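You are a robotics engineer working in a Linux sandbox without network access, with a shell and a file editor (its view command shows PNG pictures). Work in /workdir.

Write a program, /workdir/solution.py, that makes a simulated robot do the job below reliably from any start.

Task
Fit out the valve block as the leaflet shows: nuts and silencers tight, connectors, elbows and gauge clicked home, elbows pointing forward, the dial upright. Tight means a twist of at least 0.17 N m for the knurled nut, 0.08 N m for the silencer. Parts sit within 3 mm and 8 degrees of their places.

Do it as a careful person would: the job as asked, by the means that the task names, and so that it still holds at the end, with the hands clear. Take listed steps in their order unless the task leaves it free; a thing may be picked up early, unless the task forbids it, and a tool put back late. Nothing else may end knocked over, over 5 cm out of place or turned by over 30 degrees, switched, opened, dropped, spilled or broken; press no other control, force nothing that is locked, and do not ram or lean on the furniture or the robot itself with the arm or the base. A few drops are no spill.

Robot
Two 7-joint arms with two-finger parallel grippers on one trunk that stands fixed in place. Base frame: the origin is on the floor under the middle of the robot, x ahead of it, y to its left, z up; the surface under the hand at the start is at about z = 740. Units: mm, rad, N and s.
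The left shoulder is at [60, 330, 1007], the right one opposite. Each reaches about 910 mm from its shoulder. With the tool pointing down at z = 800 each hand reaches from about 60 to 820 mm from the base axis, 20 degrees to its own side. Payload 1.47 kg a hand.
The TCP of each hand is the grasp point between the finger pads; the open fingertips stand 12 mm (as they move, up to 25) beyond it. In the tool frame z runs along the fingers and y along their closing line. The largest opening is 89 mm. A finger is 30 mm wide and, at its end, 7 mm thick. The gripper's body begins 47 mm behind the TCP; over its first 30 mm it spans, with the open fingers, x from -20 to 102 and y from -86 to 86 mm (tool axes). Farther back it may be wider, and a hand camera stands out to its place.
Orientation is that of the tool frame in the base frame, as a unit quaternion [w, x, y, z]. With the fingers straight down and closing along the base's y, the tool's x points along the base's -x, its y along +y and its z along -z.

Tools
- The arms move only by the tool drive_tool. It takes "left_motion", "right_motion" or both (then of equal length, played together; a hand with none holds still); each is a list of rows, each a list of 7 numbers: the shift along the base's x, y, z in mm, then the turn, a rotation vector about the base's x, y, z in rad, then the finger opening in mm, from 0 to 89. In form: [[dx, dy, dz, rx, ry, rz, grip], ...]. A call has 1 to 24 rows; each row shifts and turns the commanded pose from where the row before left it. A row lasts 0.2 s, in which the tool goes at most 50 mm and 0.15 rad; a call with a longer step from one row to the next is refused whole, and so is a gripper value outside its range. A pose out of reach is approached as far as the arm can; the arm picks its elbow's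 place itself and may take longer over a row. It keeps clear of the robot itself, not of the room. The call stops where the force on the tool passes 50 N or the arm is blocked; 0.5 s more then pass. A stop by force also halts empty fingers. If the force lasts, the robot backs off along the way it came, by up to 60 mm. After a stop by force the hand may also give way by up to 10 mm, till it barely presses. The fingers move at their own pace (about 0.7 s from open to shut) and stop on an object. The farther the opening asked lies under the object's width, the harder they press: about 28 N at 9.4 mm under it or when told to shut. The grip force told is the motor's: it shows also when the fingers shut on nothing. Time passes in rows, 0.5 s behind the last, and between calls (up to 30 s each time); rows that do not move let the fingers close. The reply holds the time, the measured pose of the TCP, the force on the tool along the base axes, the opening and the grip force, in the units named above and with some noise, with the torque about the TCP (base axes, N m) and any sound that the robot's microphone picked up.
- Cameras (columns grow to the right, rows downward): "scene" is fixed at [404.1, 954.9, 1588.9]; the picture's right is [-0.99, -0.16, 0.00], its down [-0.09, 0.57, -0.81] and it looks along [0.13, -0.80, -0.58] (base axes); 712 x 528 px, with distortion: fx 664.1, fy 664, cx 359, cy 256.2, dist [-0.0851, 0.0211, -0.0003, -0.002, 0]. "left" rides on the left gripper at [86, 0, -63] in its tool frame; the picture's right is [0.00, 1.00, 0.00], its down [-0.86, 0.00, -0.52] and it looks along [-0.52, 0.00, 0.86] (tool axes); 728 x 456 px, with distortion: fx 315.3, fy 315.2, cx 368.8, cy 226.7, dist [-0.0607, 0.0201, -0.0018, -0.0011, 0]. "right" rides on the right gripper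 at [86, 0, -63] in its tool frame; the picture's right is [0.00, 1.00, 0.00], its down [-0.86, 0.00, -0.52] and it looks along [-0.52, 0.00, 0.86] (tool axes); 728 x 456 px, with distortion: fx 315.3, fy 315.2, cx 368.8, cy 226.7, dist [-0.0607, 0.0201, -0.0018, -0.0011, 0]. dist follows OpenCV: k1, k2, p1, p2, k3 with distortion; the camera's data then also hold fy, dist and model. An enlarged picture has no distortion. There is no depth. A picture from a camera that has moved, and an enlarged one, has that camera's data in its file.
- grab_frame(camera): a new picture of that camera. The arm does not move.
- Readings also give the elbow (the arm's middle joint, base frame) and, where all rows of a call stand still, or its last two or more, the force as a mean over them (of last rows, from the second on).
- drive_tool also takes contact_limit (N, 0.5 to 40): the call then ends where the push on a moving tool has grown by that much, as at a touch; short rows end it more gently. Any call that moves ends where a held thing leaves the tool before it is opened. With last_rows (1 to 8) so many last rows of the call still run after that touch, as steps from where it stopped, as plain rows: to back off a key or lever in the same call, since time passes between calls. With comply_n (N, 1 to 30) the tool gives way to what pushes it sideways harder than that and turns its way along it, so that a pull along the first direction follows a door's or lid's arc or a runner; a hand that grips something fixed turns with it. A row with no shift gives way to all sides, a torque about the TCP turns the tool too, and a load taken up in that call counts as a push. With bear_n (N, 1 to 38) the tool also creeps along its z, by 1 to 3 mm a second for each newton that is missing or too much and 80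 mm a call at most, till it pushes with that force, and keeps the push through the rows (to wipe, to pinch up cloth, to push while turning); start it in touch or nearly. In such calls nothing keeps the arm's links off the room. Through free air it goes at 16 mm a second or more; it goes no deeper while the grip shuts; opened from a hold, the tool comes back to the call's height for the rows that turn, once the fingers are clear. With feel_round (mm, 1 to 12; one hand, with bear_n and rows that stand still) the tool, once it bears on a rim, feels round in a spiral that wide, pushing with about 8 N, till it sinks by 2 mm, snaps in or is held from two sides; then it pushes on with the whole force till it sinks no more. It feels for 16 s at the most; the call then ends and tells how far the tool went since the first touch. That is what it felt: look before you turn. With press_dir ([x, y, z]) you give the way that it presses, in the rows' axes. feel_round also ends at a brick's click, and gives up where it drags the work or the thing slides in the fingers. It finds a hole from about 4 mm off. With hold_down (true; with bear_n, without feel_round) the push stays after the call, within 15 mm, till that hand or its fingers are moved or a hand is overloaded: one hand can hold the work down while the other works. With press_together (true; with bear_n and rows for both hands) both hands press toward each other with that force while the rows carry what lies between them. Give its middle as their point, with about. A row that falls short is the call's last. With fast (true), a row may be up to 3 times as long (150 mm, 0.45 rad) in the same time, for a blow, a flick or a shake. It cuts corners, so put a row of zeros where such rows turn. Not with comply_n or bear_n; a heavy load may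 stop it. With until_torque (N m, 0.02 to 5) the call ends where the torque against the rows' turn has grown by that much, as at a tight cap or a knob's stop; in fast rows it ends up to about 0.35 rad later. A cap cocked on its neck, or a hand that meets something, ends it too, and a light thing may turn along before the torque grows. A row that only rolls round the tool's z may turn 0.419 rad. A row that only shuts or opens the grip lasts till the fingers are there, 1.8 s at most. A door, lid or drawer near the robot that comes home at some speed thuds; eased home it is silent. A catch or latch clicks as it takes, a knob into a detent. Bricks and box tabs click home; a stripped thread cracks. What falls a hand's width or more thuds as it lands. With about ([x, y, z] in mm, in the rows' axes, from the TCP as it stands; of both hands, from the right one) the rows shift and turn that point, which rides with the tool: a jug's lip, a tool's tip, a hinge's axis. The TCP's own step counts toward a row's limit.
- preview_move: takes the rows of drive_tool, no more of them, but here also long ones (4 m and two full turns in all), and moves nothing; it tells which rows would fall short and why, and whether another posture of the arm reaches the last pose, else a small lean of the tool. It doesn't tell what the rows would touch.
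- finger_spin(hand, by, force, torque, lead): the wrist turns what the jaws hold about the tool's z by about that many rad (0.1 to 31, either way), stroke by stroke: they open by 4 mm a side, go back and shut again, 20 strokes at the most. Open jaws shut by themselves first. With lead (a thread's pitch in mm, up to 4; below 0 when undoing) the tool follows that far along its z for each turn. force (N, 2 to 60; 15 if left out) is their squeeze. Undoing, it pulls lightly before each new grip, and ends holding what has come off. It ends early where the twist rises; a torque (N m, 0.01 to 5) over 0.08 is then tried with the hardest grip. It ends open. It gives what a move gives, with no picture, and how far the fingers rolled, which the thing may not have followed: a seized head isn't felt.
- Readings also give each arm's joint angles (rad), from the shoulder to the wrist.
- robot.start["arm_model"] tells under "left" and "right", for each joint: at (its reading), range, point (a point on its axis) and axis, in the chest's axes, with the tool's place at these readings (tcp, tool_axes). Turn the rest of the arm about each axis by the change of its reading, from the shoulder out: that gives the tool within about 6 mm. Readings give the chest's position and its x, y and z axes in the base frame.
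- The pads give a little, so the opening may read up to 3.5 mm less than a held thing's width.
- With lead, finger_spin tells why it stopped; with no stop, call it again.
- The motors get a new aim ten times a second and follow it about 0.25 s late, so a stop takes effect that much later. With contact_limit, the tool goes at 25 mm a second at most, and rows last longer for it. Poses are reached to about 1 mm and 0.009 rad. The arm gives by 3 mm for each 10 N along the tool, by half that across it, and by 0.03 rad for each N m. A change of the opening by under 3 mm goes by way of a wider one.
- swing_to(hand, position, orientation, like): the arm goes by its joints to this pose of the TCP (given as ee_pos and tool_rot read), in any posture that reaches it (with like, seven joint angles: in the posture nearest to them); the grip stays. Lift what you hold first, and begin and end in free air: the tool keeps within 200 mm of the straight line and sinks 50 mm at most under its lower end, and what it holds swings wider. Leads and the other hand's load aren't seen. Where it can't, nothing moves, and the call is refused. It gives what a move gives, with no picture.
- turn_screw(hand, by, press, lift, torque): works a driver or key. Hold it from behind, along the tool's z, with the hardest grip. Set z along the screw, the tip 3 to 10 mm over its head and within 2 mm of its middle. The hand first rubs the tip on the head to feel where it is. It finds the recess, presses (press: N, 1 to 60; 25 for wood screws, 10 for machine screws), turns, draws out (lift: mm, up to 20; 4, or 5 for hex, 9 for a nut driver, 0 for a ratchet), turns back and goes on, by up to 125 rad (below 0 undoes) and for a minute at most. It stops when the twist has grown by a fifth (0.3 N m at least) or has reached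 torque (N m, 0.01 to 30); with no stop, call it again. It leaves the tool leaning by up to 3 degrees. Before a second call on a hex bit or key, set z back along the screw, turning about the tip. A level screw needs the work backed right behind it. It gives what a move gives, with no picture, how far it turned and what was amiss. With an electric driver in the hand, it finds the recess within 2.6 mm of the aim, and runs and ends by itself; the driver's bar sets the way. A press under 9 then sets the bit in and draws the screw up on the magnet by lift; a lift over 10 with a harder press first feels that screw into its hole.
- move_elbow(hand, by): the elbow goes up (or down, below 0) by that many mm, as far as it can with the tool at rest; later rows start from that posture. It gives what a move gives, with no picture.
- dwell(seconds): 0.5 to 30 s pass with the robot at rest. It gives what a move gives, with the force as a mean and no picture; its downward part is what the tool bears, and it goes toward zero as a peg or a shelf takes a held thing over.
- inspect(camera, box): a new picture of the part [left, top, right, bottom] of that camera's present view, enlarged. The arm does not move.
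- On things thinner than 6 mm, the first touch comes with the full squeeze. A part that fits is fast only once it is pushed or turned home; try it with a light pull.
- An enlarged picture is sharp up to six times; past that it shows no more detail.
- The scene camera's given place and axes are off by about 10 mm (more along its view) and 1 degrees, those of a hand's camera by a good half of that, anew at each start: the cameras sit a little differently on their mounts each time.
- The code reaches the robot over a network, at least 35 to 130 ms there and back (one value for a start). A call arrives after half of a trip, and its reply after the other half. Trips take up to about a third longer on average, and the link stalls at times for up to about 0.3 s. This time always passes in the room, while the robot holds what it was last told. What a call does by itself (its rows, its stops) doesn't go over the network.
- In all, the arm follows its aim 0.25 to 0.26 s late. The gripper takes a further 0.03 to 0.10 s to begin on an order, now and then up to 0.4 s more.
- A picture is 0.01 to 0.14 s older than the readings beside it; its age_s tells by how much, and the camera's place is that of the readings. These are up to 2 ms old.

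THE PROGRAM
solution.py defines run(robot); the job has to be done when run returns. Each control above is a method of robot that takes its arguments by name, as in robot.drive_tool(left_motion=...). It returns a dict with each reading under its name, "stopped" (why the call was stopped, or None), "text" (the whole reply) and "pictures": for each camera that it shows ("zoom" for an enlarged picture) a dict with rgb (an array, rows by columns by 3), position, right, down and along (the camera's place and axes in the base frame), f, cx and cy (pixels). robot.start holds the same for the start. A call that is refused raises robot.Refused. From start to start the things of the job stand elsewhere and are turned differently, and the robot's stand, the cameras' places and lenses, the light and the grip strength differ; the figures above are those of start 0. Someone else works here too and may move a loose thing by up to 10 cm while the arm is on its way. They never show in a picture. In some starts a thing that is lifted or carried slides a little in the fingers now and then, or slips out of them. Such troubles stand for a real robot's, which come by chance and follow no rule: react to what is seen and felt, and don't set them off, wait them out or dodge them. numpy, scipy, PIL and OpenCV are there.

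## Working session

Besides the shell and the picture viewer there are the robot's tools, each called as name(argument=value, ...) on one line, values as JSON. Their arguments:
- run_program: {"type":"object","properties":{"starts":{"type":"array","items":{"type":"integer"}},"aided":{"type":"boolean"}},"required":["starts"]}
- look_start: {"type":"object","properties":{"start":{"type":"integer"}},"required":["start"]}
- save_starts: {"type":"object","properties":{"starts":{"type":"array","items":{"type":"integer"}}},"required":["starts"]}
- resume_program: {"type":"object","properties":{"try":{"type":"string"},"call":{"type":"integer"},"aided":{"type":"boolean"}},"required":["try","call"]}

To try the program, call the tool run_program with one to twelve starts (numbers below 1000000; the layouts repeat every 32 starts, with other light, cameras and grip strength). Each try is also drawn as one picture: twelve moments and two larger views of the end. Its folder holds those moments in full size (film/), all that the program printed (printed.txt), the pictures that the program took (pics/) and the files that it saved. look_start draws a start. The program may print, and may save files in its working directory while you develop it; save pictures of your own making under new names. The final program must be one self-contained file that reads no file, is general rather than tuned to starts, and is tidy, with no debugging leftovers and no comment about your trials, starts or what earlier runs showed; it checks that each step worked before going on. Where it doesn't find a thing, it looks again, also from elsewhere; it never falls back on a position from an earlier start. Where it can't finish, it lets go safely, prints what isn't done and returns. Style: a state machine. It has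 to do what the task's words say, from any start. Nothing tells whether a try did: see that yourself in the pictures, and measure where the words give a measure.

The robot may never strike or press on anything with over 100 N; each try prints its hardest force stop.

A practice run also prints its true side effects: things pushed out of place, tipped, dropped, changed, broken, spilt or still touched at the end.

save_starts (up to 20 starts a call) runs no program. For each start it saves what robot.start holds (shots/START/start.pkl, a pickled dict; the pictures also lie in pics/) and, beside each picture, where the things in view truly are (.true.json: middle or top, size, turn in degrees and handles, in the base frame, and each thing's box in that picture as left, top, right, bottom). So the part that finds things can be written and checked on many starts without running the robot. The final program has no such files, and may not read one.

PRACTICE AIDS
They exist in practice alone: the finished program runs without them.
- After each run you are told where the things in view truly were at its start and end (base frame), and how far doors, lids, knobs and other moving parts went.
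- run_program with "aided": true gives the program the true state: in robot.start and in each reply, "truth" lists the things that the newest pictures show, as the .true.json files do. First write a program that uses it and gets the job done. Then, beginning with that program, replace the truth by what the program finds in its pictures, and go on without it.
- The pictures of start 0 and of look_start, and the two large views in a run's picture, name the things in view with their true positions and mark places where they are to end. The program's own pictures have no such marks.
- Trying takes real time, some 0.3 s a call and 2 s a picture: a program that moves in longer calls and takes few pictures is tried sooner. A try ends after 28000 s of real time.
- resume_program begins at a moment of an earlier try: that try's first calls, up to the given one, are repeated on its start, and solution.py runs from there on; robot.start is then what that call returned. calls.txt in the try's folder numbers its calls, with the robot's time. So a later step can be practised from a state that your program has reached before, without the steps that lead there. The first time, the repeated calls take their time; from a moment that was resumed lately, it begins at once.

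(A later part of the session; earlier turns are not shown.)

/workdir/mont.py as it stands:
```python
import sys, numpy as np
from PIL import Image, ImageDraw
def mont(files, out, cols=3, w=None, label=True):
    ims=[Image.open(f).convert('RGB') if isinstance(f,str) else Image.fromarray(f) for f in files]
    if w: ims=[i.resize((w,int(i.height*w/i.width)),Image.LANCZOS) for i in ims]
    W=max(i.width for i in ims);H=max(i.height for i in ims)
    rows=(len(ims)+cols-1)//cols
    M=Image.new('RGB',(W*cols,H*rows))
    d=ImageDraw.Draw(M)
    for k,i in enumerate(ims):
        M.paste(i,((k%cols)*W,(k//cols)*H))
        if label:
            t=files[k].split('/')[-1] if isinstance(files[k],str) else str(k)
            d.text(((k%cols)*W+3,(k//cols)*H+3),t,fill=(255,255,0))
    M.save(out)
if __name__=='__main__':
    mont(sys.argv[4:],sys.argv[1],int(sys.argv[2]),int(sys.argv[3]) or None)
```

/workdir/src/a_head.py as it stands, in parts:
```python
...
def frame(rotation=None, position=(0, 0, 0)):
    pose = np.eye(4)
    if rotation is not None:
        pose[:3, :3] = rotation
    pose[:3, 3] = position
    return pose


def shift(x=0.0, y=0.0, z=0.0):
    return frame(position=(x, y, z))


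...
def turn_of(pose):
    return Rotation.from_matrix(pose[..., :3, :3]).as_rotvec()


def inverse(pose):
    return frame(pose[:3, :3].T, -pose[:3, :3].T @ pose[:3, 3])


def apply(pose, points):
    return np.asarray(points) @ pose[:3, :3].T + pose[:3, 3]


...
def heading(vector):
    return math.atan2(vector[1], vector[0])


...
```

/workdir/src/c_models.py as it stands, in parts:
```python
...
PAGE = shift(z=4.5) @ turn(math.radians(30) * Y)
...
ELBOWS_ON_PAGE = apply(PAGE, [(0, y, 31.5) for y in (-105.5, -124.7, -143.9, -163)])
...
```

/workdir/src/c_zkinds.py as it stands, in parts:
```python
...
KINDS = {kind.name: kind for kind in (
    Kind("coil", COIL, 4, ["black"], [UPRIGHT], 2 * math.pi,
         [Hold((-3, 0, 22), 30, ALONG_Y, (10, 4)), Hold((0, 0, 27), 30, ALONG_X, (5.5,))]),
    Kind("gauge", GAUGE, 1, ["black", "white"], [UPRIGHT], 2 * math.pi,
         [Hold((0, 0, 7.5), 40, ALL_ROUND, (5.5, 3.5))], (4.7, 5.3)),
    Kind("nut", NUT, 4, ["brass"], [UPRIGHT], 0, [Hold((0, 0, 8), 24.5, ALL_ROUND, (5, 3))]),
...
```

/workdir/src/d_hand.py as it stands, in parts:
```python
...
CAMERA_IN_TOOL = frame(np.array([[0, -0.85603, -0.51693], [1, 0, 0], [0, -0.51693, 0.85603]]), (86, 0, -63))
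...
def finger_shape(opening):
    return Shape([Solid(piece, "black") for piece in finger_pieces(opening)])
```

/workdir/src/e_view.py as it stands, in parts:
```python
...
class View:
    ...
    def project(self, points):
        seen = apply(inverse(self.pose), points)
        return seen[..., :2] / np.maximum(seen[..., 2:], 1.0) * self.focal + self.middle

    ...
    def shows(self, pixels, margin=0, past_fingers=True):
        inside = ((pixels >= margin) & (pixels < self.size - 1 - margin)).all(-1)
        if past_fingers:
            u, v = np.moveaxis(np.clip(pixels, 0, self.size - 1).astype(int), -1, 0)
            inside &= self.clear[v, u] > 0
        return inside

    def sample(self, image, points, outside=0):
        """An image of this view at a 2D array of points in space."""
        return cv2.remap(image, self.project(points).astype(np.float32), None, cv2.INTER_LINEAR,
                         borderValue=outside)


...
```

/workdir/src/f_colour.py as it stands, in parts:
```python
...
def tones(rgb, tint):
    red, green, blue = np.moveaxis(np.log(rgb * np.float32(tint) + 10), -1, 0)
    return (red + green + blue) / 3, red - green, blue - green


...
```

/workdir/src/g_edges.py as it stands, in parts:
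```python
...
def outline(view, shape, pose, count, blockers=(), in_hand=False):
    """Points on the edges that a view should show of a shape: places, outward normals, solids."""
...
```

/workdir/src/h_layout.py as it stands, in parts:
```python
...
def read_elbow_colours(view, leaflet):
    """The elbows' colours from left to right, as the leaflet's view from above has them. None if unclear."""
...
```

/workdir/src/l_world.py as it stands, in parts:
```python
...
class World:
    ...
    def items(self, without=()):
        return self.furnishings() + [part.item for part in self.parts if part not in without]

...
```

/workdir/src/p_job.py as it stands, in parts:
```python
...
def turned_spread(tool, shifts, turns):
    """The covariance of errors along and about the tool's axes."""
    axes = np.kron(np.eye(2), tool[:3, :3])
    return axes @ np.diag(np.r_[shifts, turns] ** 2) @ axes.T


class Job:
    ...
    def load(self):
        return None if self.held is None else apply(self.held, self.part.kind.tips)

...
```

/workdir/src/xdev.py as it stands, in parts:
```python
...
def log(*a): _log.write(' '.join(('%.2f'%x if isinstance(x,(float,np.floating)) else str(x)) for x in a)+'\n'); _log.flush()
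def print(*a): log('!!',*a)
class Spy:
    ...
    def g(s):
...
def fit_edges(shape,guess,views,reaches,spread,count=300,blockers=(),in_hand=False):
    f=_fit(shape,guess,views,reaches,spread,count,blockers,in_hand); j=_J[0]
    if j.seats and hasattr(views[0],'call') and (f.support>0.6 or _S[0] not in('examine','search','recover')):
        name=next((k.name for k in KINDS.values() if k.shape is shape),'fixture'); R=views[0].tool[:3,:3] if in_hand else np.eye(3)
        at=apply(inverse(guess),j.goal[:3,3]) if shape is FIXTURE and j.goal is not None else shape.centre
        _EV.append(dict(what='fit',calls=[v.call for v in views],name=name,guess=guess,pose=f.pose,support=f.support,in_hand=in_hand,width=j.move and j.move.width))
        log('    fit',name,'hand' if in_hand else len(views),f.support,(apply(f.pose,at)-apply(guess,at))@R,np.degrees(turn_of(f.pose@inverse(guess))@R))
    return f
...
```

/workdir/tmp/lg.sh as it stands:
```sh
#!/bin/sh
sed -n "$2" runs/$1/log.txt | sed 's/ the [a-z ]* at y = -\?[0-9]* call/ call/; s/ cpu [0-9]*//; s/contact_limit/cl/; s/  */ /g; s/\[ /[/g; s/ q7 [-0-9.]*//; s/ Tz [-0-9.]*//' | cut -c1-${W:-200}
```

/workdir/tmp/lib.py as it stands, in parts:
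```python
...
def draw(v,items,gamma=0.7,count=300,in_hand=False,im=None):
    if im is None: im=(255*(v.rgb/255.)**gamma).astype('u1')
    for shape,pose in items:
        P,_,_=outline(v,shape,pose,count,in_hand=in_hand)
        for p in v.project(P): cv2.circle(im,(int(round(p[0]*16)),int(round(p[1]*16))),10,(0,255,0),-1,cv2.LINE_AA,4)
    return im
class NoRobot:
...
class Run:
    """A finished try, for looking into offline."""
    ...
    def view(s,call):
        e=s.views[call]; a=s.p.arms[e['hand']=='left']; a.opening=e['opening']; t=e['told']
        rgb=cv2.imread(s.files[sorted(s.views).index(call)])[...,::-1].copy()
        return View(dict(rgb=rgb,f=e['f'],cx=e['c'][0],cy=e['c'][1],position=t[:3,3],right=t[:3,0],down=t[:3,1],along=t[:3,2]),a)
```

```bash
cd /workdir; cat > tmp/v.py <<'EOF'
# v.py run:call ... -> montage of the pictures with the last fit(s) made in each
exec(open('/workdir/tmp/lib.py').read())
ims=[]; R={}
for a in sys.argv[1:]:
    d,cs=a.split(':'); r=R.get(d) or R.setdefault(d,Run(d))
    for c in cs.split(','):
        c=min(k for k in r.views if k>=int(c)); v=r.view(c); im=(255*(v.rgb/255.)**0.6).astype('u1'); txt=''
        fs=[f for f in r.fits if f['calls'][0]==c and f['name']!='fixture']
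        for f in sorted(fs,key=lambda f:-f['support'])[:1]:
            draw(v,[(KINDS[f['name']].shape,f['pose'])],in_hand=f['in_hand'],im=im,count=120); txt=' %.2f'%f['support']
        cv2.putText(im,'%s %d%s'%(d[4:],c,txt),(30,30),0,0.8,(255,255,0),2); ims.append(im)
mont(ims,'/workdir/tmp/m.png',3 if len(ims)>4 else 2,int(os.environ.get('W',520)),label=False)
EOF
W=110 tmp/lg.sh 015_start4 '632,639p' ; W=110 tmp/lg.sh 015_start6 '988,992p;770,774p'; W=130 tmp/lg.sh 015_start8 '1535,1538p;1625,1628p;1782,1785p;49,51p'; W=110 tmp/lg.sh 015_start0 '304,308p;656,660p;49,51p'
```

```text
# approach call 405
 406 drive r t1371 [56.2 -167.3 72.7] F [-0.4 -0.5 -0.3] w 33.70 
 407 swing r t1375 [51.6 -167.8 134.8] F [0.2 -0.1 -0.6] w 33.70 
 408 swing r t1376 [52.1 -167.4 66.1] F [-0.1 0.2 -0.3] w 33.70 
 409 swing r t1377 [52.8 -167.5 32.1] F [0.7 0.4 0.3] w 33.70 
 pic 410 r eye [30. -80. 100.] at [51. -163. -19.]
 fit connector 1 0.90 [0.29 -0.6 0.05] [0.01 0. -0.31]
!! the connector at y = 81: the part does not lie as it did
 468 swing r t842 [77.9 4.2 65.7] F [-0.3 -0.2 0. ] w 36.00 
 469 swing r t843 [77.9 4. 30.7] F [0.2 -0.1 -0.9] w 36.00 
 pic 470 r eye [-7. 22. 90.] at [77. 4. -24.]
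 fit nut 1 1.00 [0.33 0.23 0.01] [-0. 0. 3.56]
!! the nut at y = 81: the part does not lie as it did
 598 swing l t1288 [41.5 284.8 69.5] F [0.7 -0.6 0.7] w 38.40 
 599 swing l t1289 [41.6 285. 18.9] F [-0.4 -0.5 -0.2] w 38.40 
 pic 600 l eye [119. 258. 70.] at [38. 291. -19.]
 fit blue elbow 1 0.98 [-0.05 -0.56 -0.68] [-0. 0. 0.23]
!! the blue elbow at y = 81: the part does not lie as it did
 48 swing r t88 [112.9 -84.4 212.8] F [-0.5 0.5 0. ] w 88.90 
 pic 49 r eye [46. -33. 288.] at [175. -133. 2.]
!! survey: the leaflet cannot be read
# aim call 1391
 pic 1392 r eye [112. 29. 172.] at [21. 27. 38.]
 fit coil hand 0.47 [-1.48 0.09 -0.15] [-0.02 -0.09 0.62]
!! the coil at y = 27: the part does not sit in the fingers as it should
# aim call 1441
 pic 1442 r eye [27. 6. 182.] at [22. -81. 39.]
 fit coil hand 0.42 [-0.3 -0.02 -0.21] [0.05 -0.03 -0.04]
!! the coil at y = -81: the part does not sit in the fingers as it should
# aim call 1523
 pic 1524 r eye [111. 105. 163.] at [28. 81. 50.]
 fit nut hand 0.40 [0.54 0.27 0.1 ] [-0. -0.11 -0.02]
!! the nut at y = 81: the part does not sit in the fingers as it should
 48 swing r t85 [33.1 -4.3 163.2] F [0.3 -1.3 -0.3] w 89.00 
 pic 49 r eye [-28. 45. 223.] at [145. -93. 2.]
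!! survey: the leaflet cannot be read
 251 swing l t490 [22.9 175. 73.2] F [-0.1 -0.1 -0.5] w 29.70 
 252 swing l t491 [22.8 174.9 45.1] F [-0.3 1. -0.2] w 29.70 
 pic 253 l eye [30. 90. 104.] at [23. 169. -7.]
 fit silencer 1 0.90 [0.54 -0.35 -0.02] [-0. 0. -1.53]
!! the silencer at y = -130: the part does not lie as it did
 466 swing r t904 [-218.2 -275.2 66.6] F [-0.1 0.2 -0.4] w 36.50 
 467 swing r t905 [-219. -275.1 14.7] F [0.2 -0.5 -0.3] w 36.50 
 pic 468 r eye [-157. -321. 73.] at [-219. -275. -23.]
 fit nut 1 1.00 [0.66 0.14 -0.25] [-0. 0. 3.5]
!! the nut at y = 81: the part does not lie as it did
```

```bash
cd /workdir; python tmp/v.py 015_start4:410 015_start6:470,600,214 015_start8:1392,1524,49 015_start0:49,468
```

```text
(no output)
```

View /workdir/tmp/m.png

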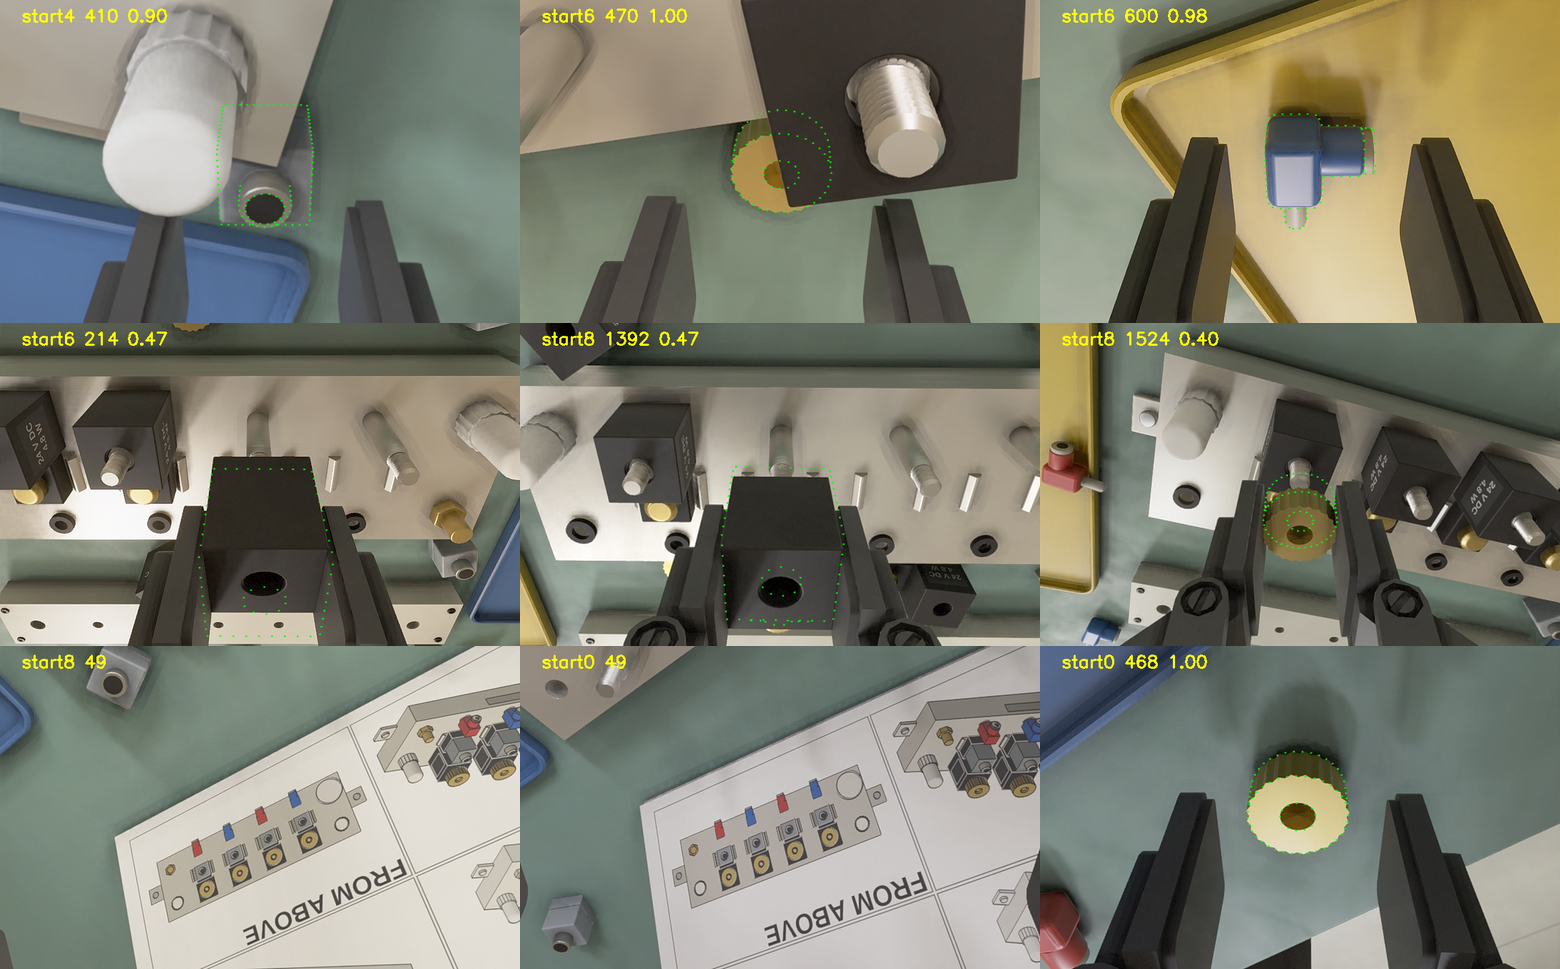

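```bash
cd /workdir; cat > tmp/t2.py <<'EOF'
exec(open('tmp/lib.py').read())
def loose(shape,view,guess,width):
    fingers=[(finger_shape(width),view.tool)]; sp=turned_spread(view.tool,(5,0.5,5),(0.004,0.15,0.02)); H=inverse(view.tool)@guess
    best=fit_edges(shape,guess,[view],(2,1.3,0.8,0.5,0.3),sp,300,fingers,True)
    if best.support<0.8:
        fits=[fit_edges(shape,view.tool@shift(x,0,z)@H,[view],(2.5,1.5,0.8),sp,120,fingers,True) for x in(-9,-6,-3,0,3,6,9) for z in(-3,2,7)]
        f=max(fits,key=lambda f:f.support); f=fit_edges(shape,f.pose,[view],(1,0.8,0.5,0.3),sp,300,fingers,True)
        if f.support>best.support: best=f
    return best
out=collections.defaultdict(list)
for d in sys.argv[1:]:
    r=Run(d); last=None
    for f in r.fits:
        if f['in_hand']:
            v=r.view(f['calls'][0]); H=inverse(v.tool)@f['guess']
            if last is not None and np.abs(H-last).max()<1e-6: continue
            last=H; sh=KINDS[f['name']].shape; g=loose(sh,v,f['guess'],f['width']); R=v.tool[:3,:3]
            dv=(apply(g.pose,sh.centre)-apply(f['guess'],sh.centre))@R; dt=(apply(f['pose'],sh.centre)-apply(f['guess'],sh.centre))@R
            out[f['name'].split()[-1]].append('%s:%d %d/%d(%.1f,%.1f,%.1f r%.1f)'%(d[9:],f['calls'][0],f['support']*99,g.support*99,*dv,np.degrees(turn_of(g.pose@inverse(f['guess']))@R)[1]))
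for k,v in out.items(): print(k,' '.join(v))
EOF
python tmp/t2.py 015_start0 015_start6 015_start8
cat > tmp/t1.py <<'EOF'
exec(open('tmp/lib.py').read())
ims=[]
for d in('015_start0','015_start8'):
    r=Run(d); v=r.view(49); print(r.leaflet[:3,3],heading(r.leaflet[:3,0]))
    patch=np.array(list(itertools.product(np.arange(-4,4.1),repeat=2)))@PAGE[:3,1:3].T; P=apply(r.leaflet,ELBOWS_ON_PAGE[:,None]+patch)
    _,a,b=tones(v.sample(v.rgb,P),v.tint); print((a-b).min(1),(a-b).max(1),v.shows(v.project(P)).all(),read_elbow_colours(v,r.leaflet))
    im=v.rgb.copy()
    for p in v.project(P[:,[0,8,72,80]].reshape(-1,3)): cv2.circle(im,tuple(p.astype(int)),1,(0,255,0),-1)
    ims.append(im)
mont(ims,'tmp/m.png',2,600)
EOF
python tmp/t1.py
```

```text
silencer 0:206 83/86(5.7,0.1,-6.0 r-7.7) 0:229 98/97(2.5,0.2,-3.4 r-7.2) 0:275 93/93(1.3,0.2,-1.5 r-4.9) 0:302 93/92(6.4,0.2,-6.3 r-11.5) 6:62 94/87(2.3,0.2,-2.7 r-6.6) 6:95 97/88(5.3,0.0,-4.8 r-11.3) 8:1310 94/96(3.4,-0.1,-3.5 r-6.7) 8:1339 74/92(3.7,0.1,-10.5 r-11.9)
coil 0:331 90/90(-1.3,0.3,0.6 r-1.0) 0:355 89/89(-0.4,0.3,-0.2 r-0.8) 0:381 83/83(-1.6,0.3,-0.3 r-0.7) 0:404 87/86(-0.3,0.2,-0.3 r-1.2) 0:429 87/87(0.1,0.1,0.4 r-0.7) 0:451 88/87(-0.5,0.2,0.1 r-0.9) 6:123 93/90(-1.7,0.4,0.3 r-0.8) 6:145 92/92(-1.4,0.4,0.3 r-0.8) 6:214 46/94(-0.4,0.5,7.6 r5.5) 6:244 89/89(-0.9,0.3,2.0 r-1.5) 6:267 90/90(-0.7,0.4,0.0 r-0.9) 6:287 90/88(-1.7,0.3,1.2 r-0.8) 6:307 92/92(-0.5,0.3,0.3 r-1.1) 6:330 90/90(-0.2,0.2,0.3 r-1.0) 8:1368 89/91(-2.7,0.2,-2.2 r-0.4) 8:1392 46/91(-4.3,0.2,-1.1 r-0.6) 8:1418 55/95(-4.4,0.2,-1.3 r-0.7) 8:1442 41/91(-5.1,0.1,-0.7 r-1.0) 8:1470 45/89(-5.1,0.3,-1.5 r-1.0) 8:1499 90/86(-4.2,0.2,-0.9 r-1.0)
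nut 0:484 95/95(-0.2,0.2,1.5 r-1.0) 0:516 93/93(-0.9,0.2,0.9 r-0.7) 0:551 93/94(-1.7,0.2,1.7 r-0.2) 0:576 95/95(-0.2,0.2,0.7 r-0.7) 0:615 90/91(-0.8,0.2,1.2 r0.1) 0:640 90/92(-0.5,0.1,1.2 r-0.5) 6:490 97/98(-1.7,0.3,1.3 r-0.6) 6:528 99/99(-0.6,0.3,0.5 r-0.9) 8:1524 39/98(-4.5,0.2,-1.3 r-0.6) 8:1552 42/96(-6.6,0.2,1.3 r-1.1) 8:1649 51/97(-5.1,0.0,-0.4 r-0.7) 8:1672 47/96(-4.8,0.1,-0.8 r-0.4) 8:1706 39/97(-4.9,0.1,-1.1 r-0.6) 8:1734 40/98(-4.8,0.2,-0.4 r-0.5) 8:1762 40/97(-5.1,0.1,-0.8 r-0.6) 8:1790 40/97(-4.7,0.1,-1.4 r-0.4) 8:1818 37/96(-4.6,0.1,-1.1 r-0.6) 8:1847 48/98(-4.3,0.1,-2.5 r-0.7) 8:1888 70/79(-3.2,-0.2,0.8 r-4.7) 8:1941 54/96(-5.6,0.1,-0.1 r1.8) 8:1967 65/94(-6.6,0.0,0.7 r1.6) 8:1988 53/96(-5.9,0.1,0.4 r0.7) 8:2008 60/94(-6.1,0.0,0.6 r1.6) 8:2028 58/98(-6.0,0.2,0.3 r1.2) 8:2048 61/97(-6.5,0.2,0.6 r2.1) 8:2071 61/96(-6.6,0.0,0.9 r2.3)
connector 0:675 89/88(-0.1,0.2,0.5 r1.6) 0:701 90/85(-1.3,0.0,1.6 r3.7) 0:725 86/87(0.6,0.1,0.0 r1.6) 0:750 82/83(0.0,0.3,0.3 r1.0) 0:813 89/92(0.3,0.2,0.7 r2.2) 0:833 84/82(-0.0,0.1,0.5 r1.0) 6:563 91/93(-0.1,0.3,0.2 r1.0) 6:584 84/83(-0.5,0.1,0.0 r0.9) 8:2092 63/90(-5.0,0.0,0.9 r2.0) 8:2114 68/92(-4.2,0.1,-0.8 r1.6) 8:2136 59/89(-4.7,0.1,-0.8 r2.0) 8:2161 59/93(-4.1,0.1,-1.6 r2.6)
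elbow 0:861 93/91(-1.1,0.2,1.4 r3.7) 0:883 89/88(-1.2,0.2,1.6 r2.4) 0:910 94/92(-1.8,0.2,2.1 r1.0) 0:935 92/92(-1.9,0.2,1.2 r2.8) 0:964 89/90(-1.2,0.3,0.6 r1.4) 0:991 93/92(-1.3,0.2,0.6 r4.1) 0:1014 94/94(-1.1,0.3,1.3 r2.6) 0:1042 91/91(-1.2,0.1,1.3 r3.2) 0:1064 91/89(-1.4,0.1,1.5 r2.4) 6:759 91/95(-3.5,0.1,2.9 r-1.3) 6:770 43/86(-10.1,-0.2,3.4 r-11.2) 6:810 92/97(-1.3,0.2,2.0 r-1.4) 6:835 95/98(-1.6,0.6,1.3 r1.3) 6:859 94/93(-1.4,0.2,1.1 r3.7)
gauge 0:1094 88/89(-0.3,0.2,0.3 r0.7)
[146.57  33.98 -30.  ] -0.137693538208962
[-1.11  0.09 -1.1   0.09] [0.18 1.25 0.18 1.24] True ['blue', 'red', 'blue', 'red']
[176.86  -2.55 -30.  ] -0.13703332267473153
[-1.07  0.07 -1.05  0.07] [0.2  1.21 0.2  1.24] True ['blue', 'red', 'blue', 'red']
```

View /workdir/tmp/m.png

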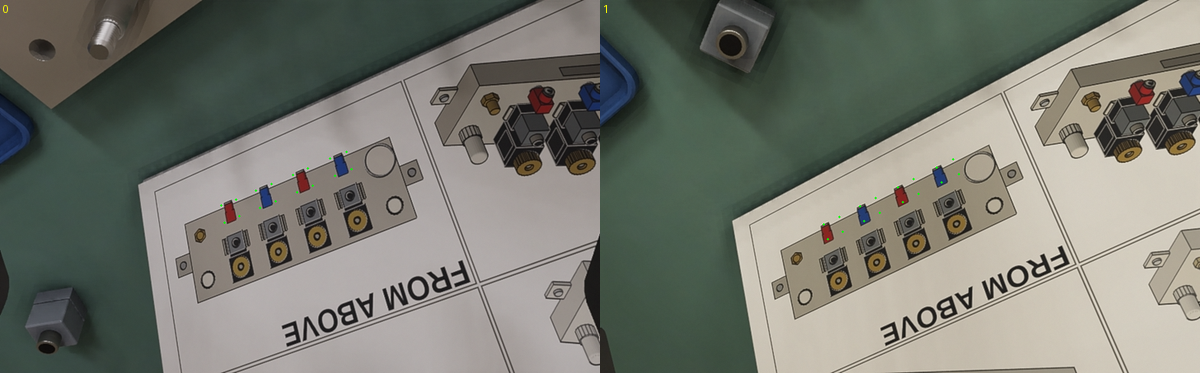

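```bash
cd /workdir; W=130 tmp/lg.sh 015_start8 '1500,1560p' | grep -vE "^# (choose|carry)|drive r t|swing" ; python - <<'EOF'
import pickle,numpy as np,cv2
np.set_printoptions(suppress=True,precision=2)
for n in (0,4,6,8):
    e=pickle.load(open(f'/workdir/runs/015_start{n}/ev.pkl','rb')); F,M,_=pickle.load(open(f'/workdir/data/{n}.pkl','rb'))
    print(n,np.linalg.inv(e['base'])[:3,3],F[:3,3],[(m[:3,3],cv2.Rodrigues(m[:3,:3])[0].ravel()*1000) for m in (e['mounts'][0],M['right'])])
EOF
```

```text
 1370 drive r {'cl': 4} t2288 [29.8 80.9 80.6] rel [0.4 0.42 44.81] F [-0.3 0.9 -0.7] w 29.90 STOP row 5: 
 1371 drive r {'bear_n': 9, 'feel_round': 4} t2301 [23.7 80.8 35.1] rel [-5.91 0.07 -0.67] F [0. -1.3 0.2] w 29.90 STOP row 2: it 
# release call 1371
# check call 1372
 1373 drive r {'cl': 15} t2304 [24. 81.1 65. ] F [0.4 -0.3 1. ] w 42.10 
 pic 1376 r eye [111. 83. 145.] at [21. 81. 14.]
 fit coil 1 0.98 [-0.38 0.47 -0.92] [-0.01 -0.01 0.07]
!! check the coil at y = 81 0.98 1.09 0.00 [-0.02 0.05 -1.14]
# examine call 1376
 pic 1379 l eye [-220. 198. 143.] at [-129. 230. -12.]
 fit coil 1 0.98 [0.24 -0.04 -0.24] [-0. -0. 1.1]
 part [-128.43 230.14 -12.21] tilt 0 True 0.66 0.98 move right fit 30 (6.0, 6.0) lean [0. 0.] tool [-3. 0. 36.67] goal [28. 27. 0.
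# approach call 1379
 pic 1384 r eye [-129. 141. 114.] at [-128. 230. -12.]
 fit coil 1 0.92 [-0.02 0.66 -0.48] [0.01 0. -0.31]
 fit coil 2 0.94 [0.04 -0.5 0.38] [-0.01 0. 0.02]
# grasp call 1384
 1386 drive r {'cl': 5} t2325 [-128.2 225.1 9.7] F [0.8 -0.1 -0.8] w 42.40 
 1388 drive r {'cl': 15} t2327 [-129. 226. 18.1] rel [-157.06 196.83 -18.48] F [-0.2 0. -1.9] w 30.10 
# aim call 1391
 pic 1392 r eye [112. 29. 172.] at [21. 27. 38.]
 fit coil hand 0.47 [-1.48 0.09 -0.15] [-0.02 -0.09 0.62]
!! the coil at y = 27: the part does not sit in the fingers as it should
# recover call 1392
# aim call 1394
 pic 1395 r eye [111. 29. 172.] at [21. 27. 39.]
 fit coil hand 0.56 [-2.96 0.08 -0.24] [-0.03 -0.74 0.24]
 fit fixture 1 0.98 [0.14 -0.38 -0.06] [-0.01 0.02 0.03]
# lower call 1395
 1397 drive r {'cl': 4} t2336 [29. 26.9 81.2] rel [0.27 0.27 44.67] F [0.6 0.4 1.2] w 30.10 STOP row 4: 
 1398 drive r {'bear_n': 9, 'feel_round': 4} t2345 [25.4 26.8 36. ] rel [-3.84 0.06 -0.51] F [0.2 -0.1 -0.3] w 30.10 STOP row 2: i
# release call 1398
# check call 1399
 1400 drive r {'cl': 15} t2348 [25.3 26.2 64.1] F [0.9 -0.2 -0.4] w 41.90 
 pic 1403 r eye [111. 28. 157.] at [21. 27. 14.]
 fit coil 1 0.99 [-0.28 0.23 -0.93] [0. -0.01 0.33]
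!! check the coil at y = 27 0.99 0.99 0.01 [-0.13 -0.07 -0.99]
0 [ 669.5  -140.35  770.  ] [ 669.42 -140.49  770.32] [(array([0.94, 4.89, 7.74]), array([-0.66,  2.77, -2.8 ])), (array([0.98, 5.09, 7.54]), array([-0.6 ,  2.82, -2.02]))]
4 [ 669.75 -189.87  769.74] [ 669.79 -190.03  769.57] [(array([ 1.05, -0.57, -6.81]), array([ 9.33,  7.51, -3.51])), (array([ 1.07, -0.66, -6.65]), array([ 9.08,  7.64, -2.07]))]
6 [ 520.2  -139.95  770.07] [ 520.16 -139.86  770.2 ] [(array([ 2.68, -1.97,  3.24]), array([ -5.66,   4.23, -10.19])), (array([ 2.7 , -1.8 ,  3.17]), array([ -4.81,   4.11, -10.5 ]))]
8 [ 620.41 -189.41  770.25] [ 620.34 -189.47  769.7 ] [(array([ -1.92,  10.65, -10.  ]), array([ -5.77,  -1.01, -10.28])), (array([-2.11, 11.09, -9.35]), array([-4.2 , -0.15, -9.04]))]
```

```bash
cd /workdir; cat > tmp/t1.py <<'EOF'
exec(open('tmp/lib.py').read())
for n in range(12):
    s=NoRobot(n).start; o=''
    for h in('right','left'):
        p=s['pictures'][h]; w,x,y,z=s[h+'_tool_rot']; T=frame(Rotation.from_quat([x,y,z,w]).as_matrix(),s[h+'_ee_pos'])
        C=inverse(T)@frame(Rotation.from_matrix(np.stack([p['right'],p['down'],p['along']],1)).as_matrix(),p['position'])
        o+=' %s %s f%.0f %s'%(C[:3,3].round(1),np.degrees(turn_of(C@inverse(CAMERA_IN_TOOL))),p['f'],p['rgb'].shape[:2])
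    print(n,o)
print(s['right_tool_rot'],s['right_ee_pos'],p['right'],p['position'])
EOF
python tmp/t1.py; cat runs/015_start8/pics/003_zoom.json | tr -d ' \n' | cut -c1-500
```

```text
0  [ 86.6   0.4 -63.3] [0.1  0.03 0.  ] f315 (456, 728) [ 86.1   0.1 -63. ] [ 0.09 -0.01  0.01] f315 (456, 728)
1  [ 86.6  -0.6 -63.3] [-0.05  0.01  0.06] f315 (456, 728) [ 86.4   0.5 -63. ] [-0.02 -0.11  0.06] f315 (456, 728)
2  [ 86.6  -0.8 -63.1] [ 0.09 -0.07 -0.05] f315 (456, 728) [ 86.5   0.  -62.8] [ 0.07 -0.06 -0.05] f315 (456, 728)
3  [ 85.6   0.3 -63.2] [ 0.02 -0.05  0.04] f315 (456, 728) [ 86.4  -0.4 -62.8] [-0.   -0.06  0.03] f315 (456, 728)
4  [ 86.6  -0.  -63.3] [ 0.04 -0.07  0.08] f315 (456, 728) [ 86.1   0.3 -62.7] [ 0.04 -0.02  0.05] f315 (456, 728)
5  [ 85.8   0.4 -63.7] [-0.08 -0.01  0.  ] f315 (456, 728) [ 86.3  -0.4 -62.6] [-0.08  0.01  0.03] f315 (456, 728)
6  [ 86.7   0.2 -63.2] [ 0.01 -0.15 -0.03] f315 (456, 728) [ 86.2   0.  -62.8] [ 0.01 -0.14 -0.05] f315 (456, 728)
7  [ 86.7   0.2 -63.2] [ 0.01 -0.05  0.06] f315 (456, 728) [ 86.1   0.3 -62.9] [ 0.03 -0.02  0.04] f315 (456, 728)
8  [ 88.6   0.5 -61.3] [-0.08 -0.05 -0.08] f315 (456, 728) [ 86.2  -0.4 -63. ] [-0.07 -0.06 -0.08] f315 (456, 728)
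9  [ 85.6  -0.2 -63.3] [-0.01 -0.06 -0.  ] f315 (456, 728) [ 86.1  -0.3 -62.7] [-0.02 -0.07  0.01] f315 (456, 728)
10  [ 85.5  -0.1 -63.2] [-0.05  0.02 -0.05] f315 (456, 728) [ 86.2  -0.1 -62.8] [-0.05 -0.02 -0.04] f315 (456, 728)
11  [ 86.    0.6 -63.4] [ 0.06 -0.02  0.02] f315 (456, 728) [ 86.   -0.3 -62.8] [ 0.01  0.03 -0.  ] f315 (456, 728)
[0.0, -0.001, 1.0, 0.0] [440.4, -301.9, 1027.4] [-0.  1. -0.] [ 442.6   74.9 1175.6]cat: runs/015_start8/pics/003_zoom.json: No such file or directory
```

```bash
cd /workdir; cat > tmp/t1.py <<'EOF'
exec(open('tmp/lib.py').read())
for d in('015_start0','015_start4','015_start6','015_start8'):
    r=Run(d); pos={}; O={'r':[],'l':[]}; W={'r':[],'l':[]}; on=False
    for l in open(r.d+'/log.txt'):
        on|=l.startswith('# choose')
        m=re.match(r'\s+(\d+) (swing|drive) (\w) .*?t\d+ \[([^\]]*)\]',l)
        if m: pos[m[3]]=np.array(m[4].split(),float)
        m=re.match(r'\s+pic (\d+) (\w)',l)
        if m and on and int(m[1]) in r.views:
            T=r.base@r.views[int(m[1])]['told']@inverse(CAMERA_IN_TOOL); W[m[2]].append(T[:3,3]-pos[m[2]]); O[m[2]].append((T[:3,3]-pos[m[2]])@T[:3,:3])
    for h in O: print(d,h,len(O[h]),'tool',np.mean(O[h],0),np.std(O[h],0),'world',np.mean(W[h],0),np.std(W[h],0))
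EOF
python tmp/t1.py
```

```text
015_start0 r 125 tool [-0.17 -0.24 -0.22] [0.49 0.45 0.37] world [-0.6   0.27  0.19] [0.24 0.22 0.37]
015_start0 l 25 tool [ 0.17 -0.07  0.34] [0.19 0.19 0.27] world [ 0.15 -0.08 -0.3 ] [0.22 0.19 0.3 ]
015_start4 r 366 tool [-0.17 -0.26 -0.16] [0.49 0.54 0.35] world [-0.69 -0.    0.16] [0.3  0.27 0.35]
015_start4 l 14 tool [-0.02  0.04  0.55] [0.24 0.25 0.68] world [-0.08  0.13 -0.55] [0.23 0.21 0.68]
015_start6 r 179 tool [ 0.08 -0.08 -0.2 ] [0.36 0.24 0.25] world [-0.32  0.09  0.21] [0.21 0.18 0.27]
015_start6 l 226 tool [ 0.2  -0.12  0.19] [0.26 0.26 0.29] world [ 0.29  0.18 -0.16] [0.2  0.22 0.28]
015_start8 r 160 tool [3.76 0.01 1.77] [0.34 0.34 0.24] world [ 2.92  0.97 -1.67] [1.66 1.51 0.53]
015_start8 l 15 tool [ 0.17 -0.02  0.16] [0.25 0.24 0.27] world [ 0.08 -0.1  -0.13] [0.32 0.25 0.23]
```

```bash
cd /workdir; cat > tmp/z.py <<'EOF'
# z.py run:call -> zoomed crops round the fitted part
exec(open('/workdir/tmp/lib.py').read())
ims=[]; R={}; S=int(os.environ.get('S',380))
for a in sys.argv[1:]:
    d,cs=a.split(':'); r=R.get(d) or R.setdefault(d,Run(d))
    for c in cs.split(','):
        c=min(k for k in r.views if k>=int(c)); v=r.view(c)
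        f=max([f for f in r.fits if f['calls'][0]==c and f['name']!='fixture'],key=lambda f:f['in_hand']+f['support']); sh=KINDS[f['name']].shape
        P=v.project(apply(f['pose'],sh.corners)); m=(P.min(0)+P.max(0))/2; k=S/(np.ptp(P,axis=0).max()*1.25)
        A=np.array([[k,0,S/2-k*m[0]],[0,k,S/2-k*m[1]]]); im=cv2.warpAffine((255*(v.rgb/255.)**0.7).astype('u1'),A,(S,S),flags=cv2.INTER_CUBIC)
        for p in v.project(outline(v,sh,f['pose'],200,in_hand=f['in_hand'])[0])*k+A[:,2]: cv2.circle(im,(int(p[0]*16),int(p[1]*16)),12,(255,0,255),-1,cv2.LINE_AA,4)
        cv2.putText(im,'%s %d %.2f'%(d[4:],c,f['support']),(5,20),0,0.6,(255,255,0),1); ims.append(im)
mont(ims,'/workdir/tmp/m.png',4,None,label=False)
EOF
python tmp/z.py 015_start0:229,302,883,484 015_start6:95,563,145 015_start0:1094
```

```text
(no output)
```

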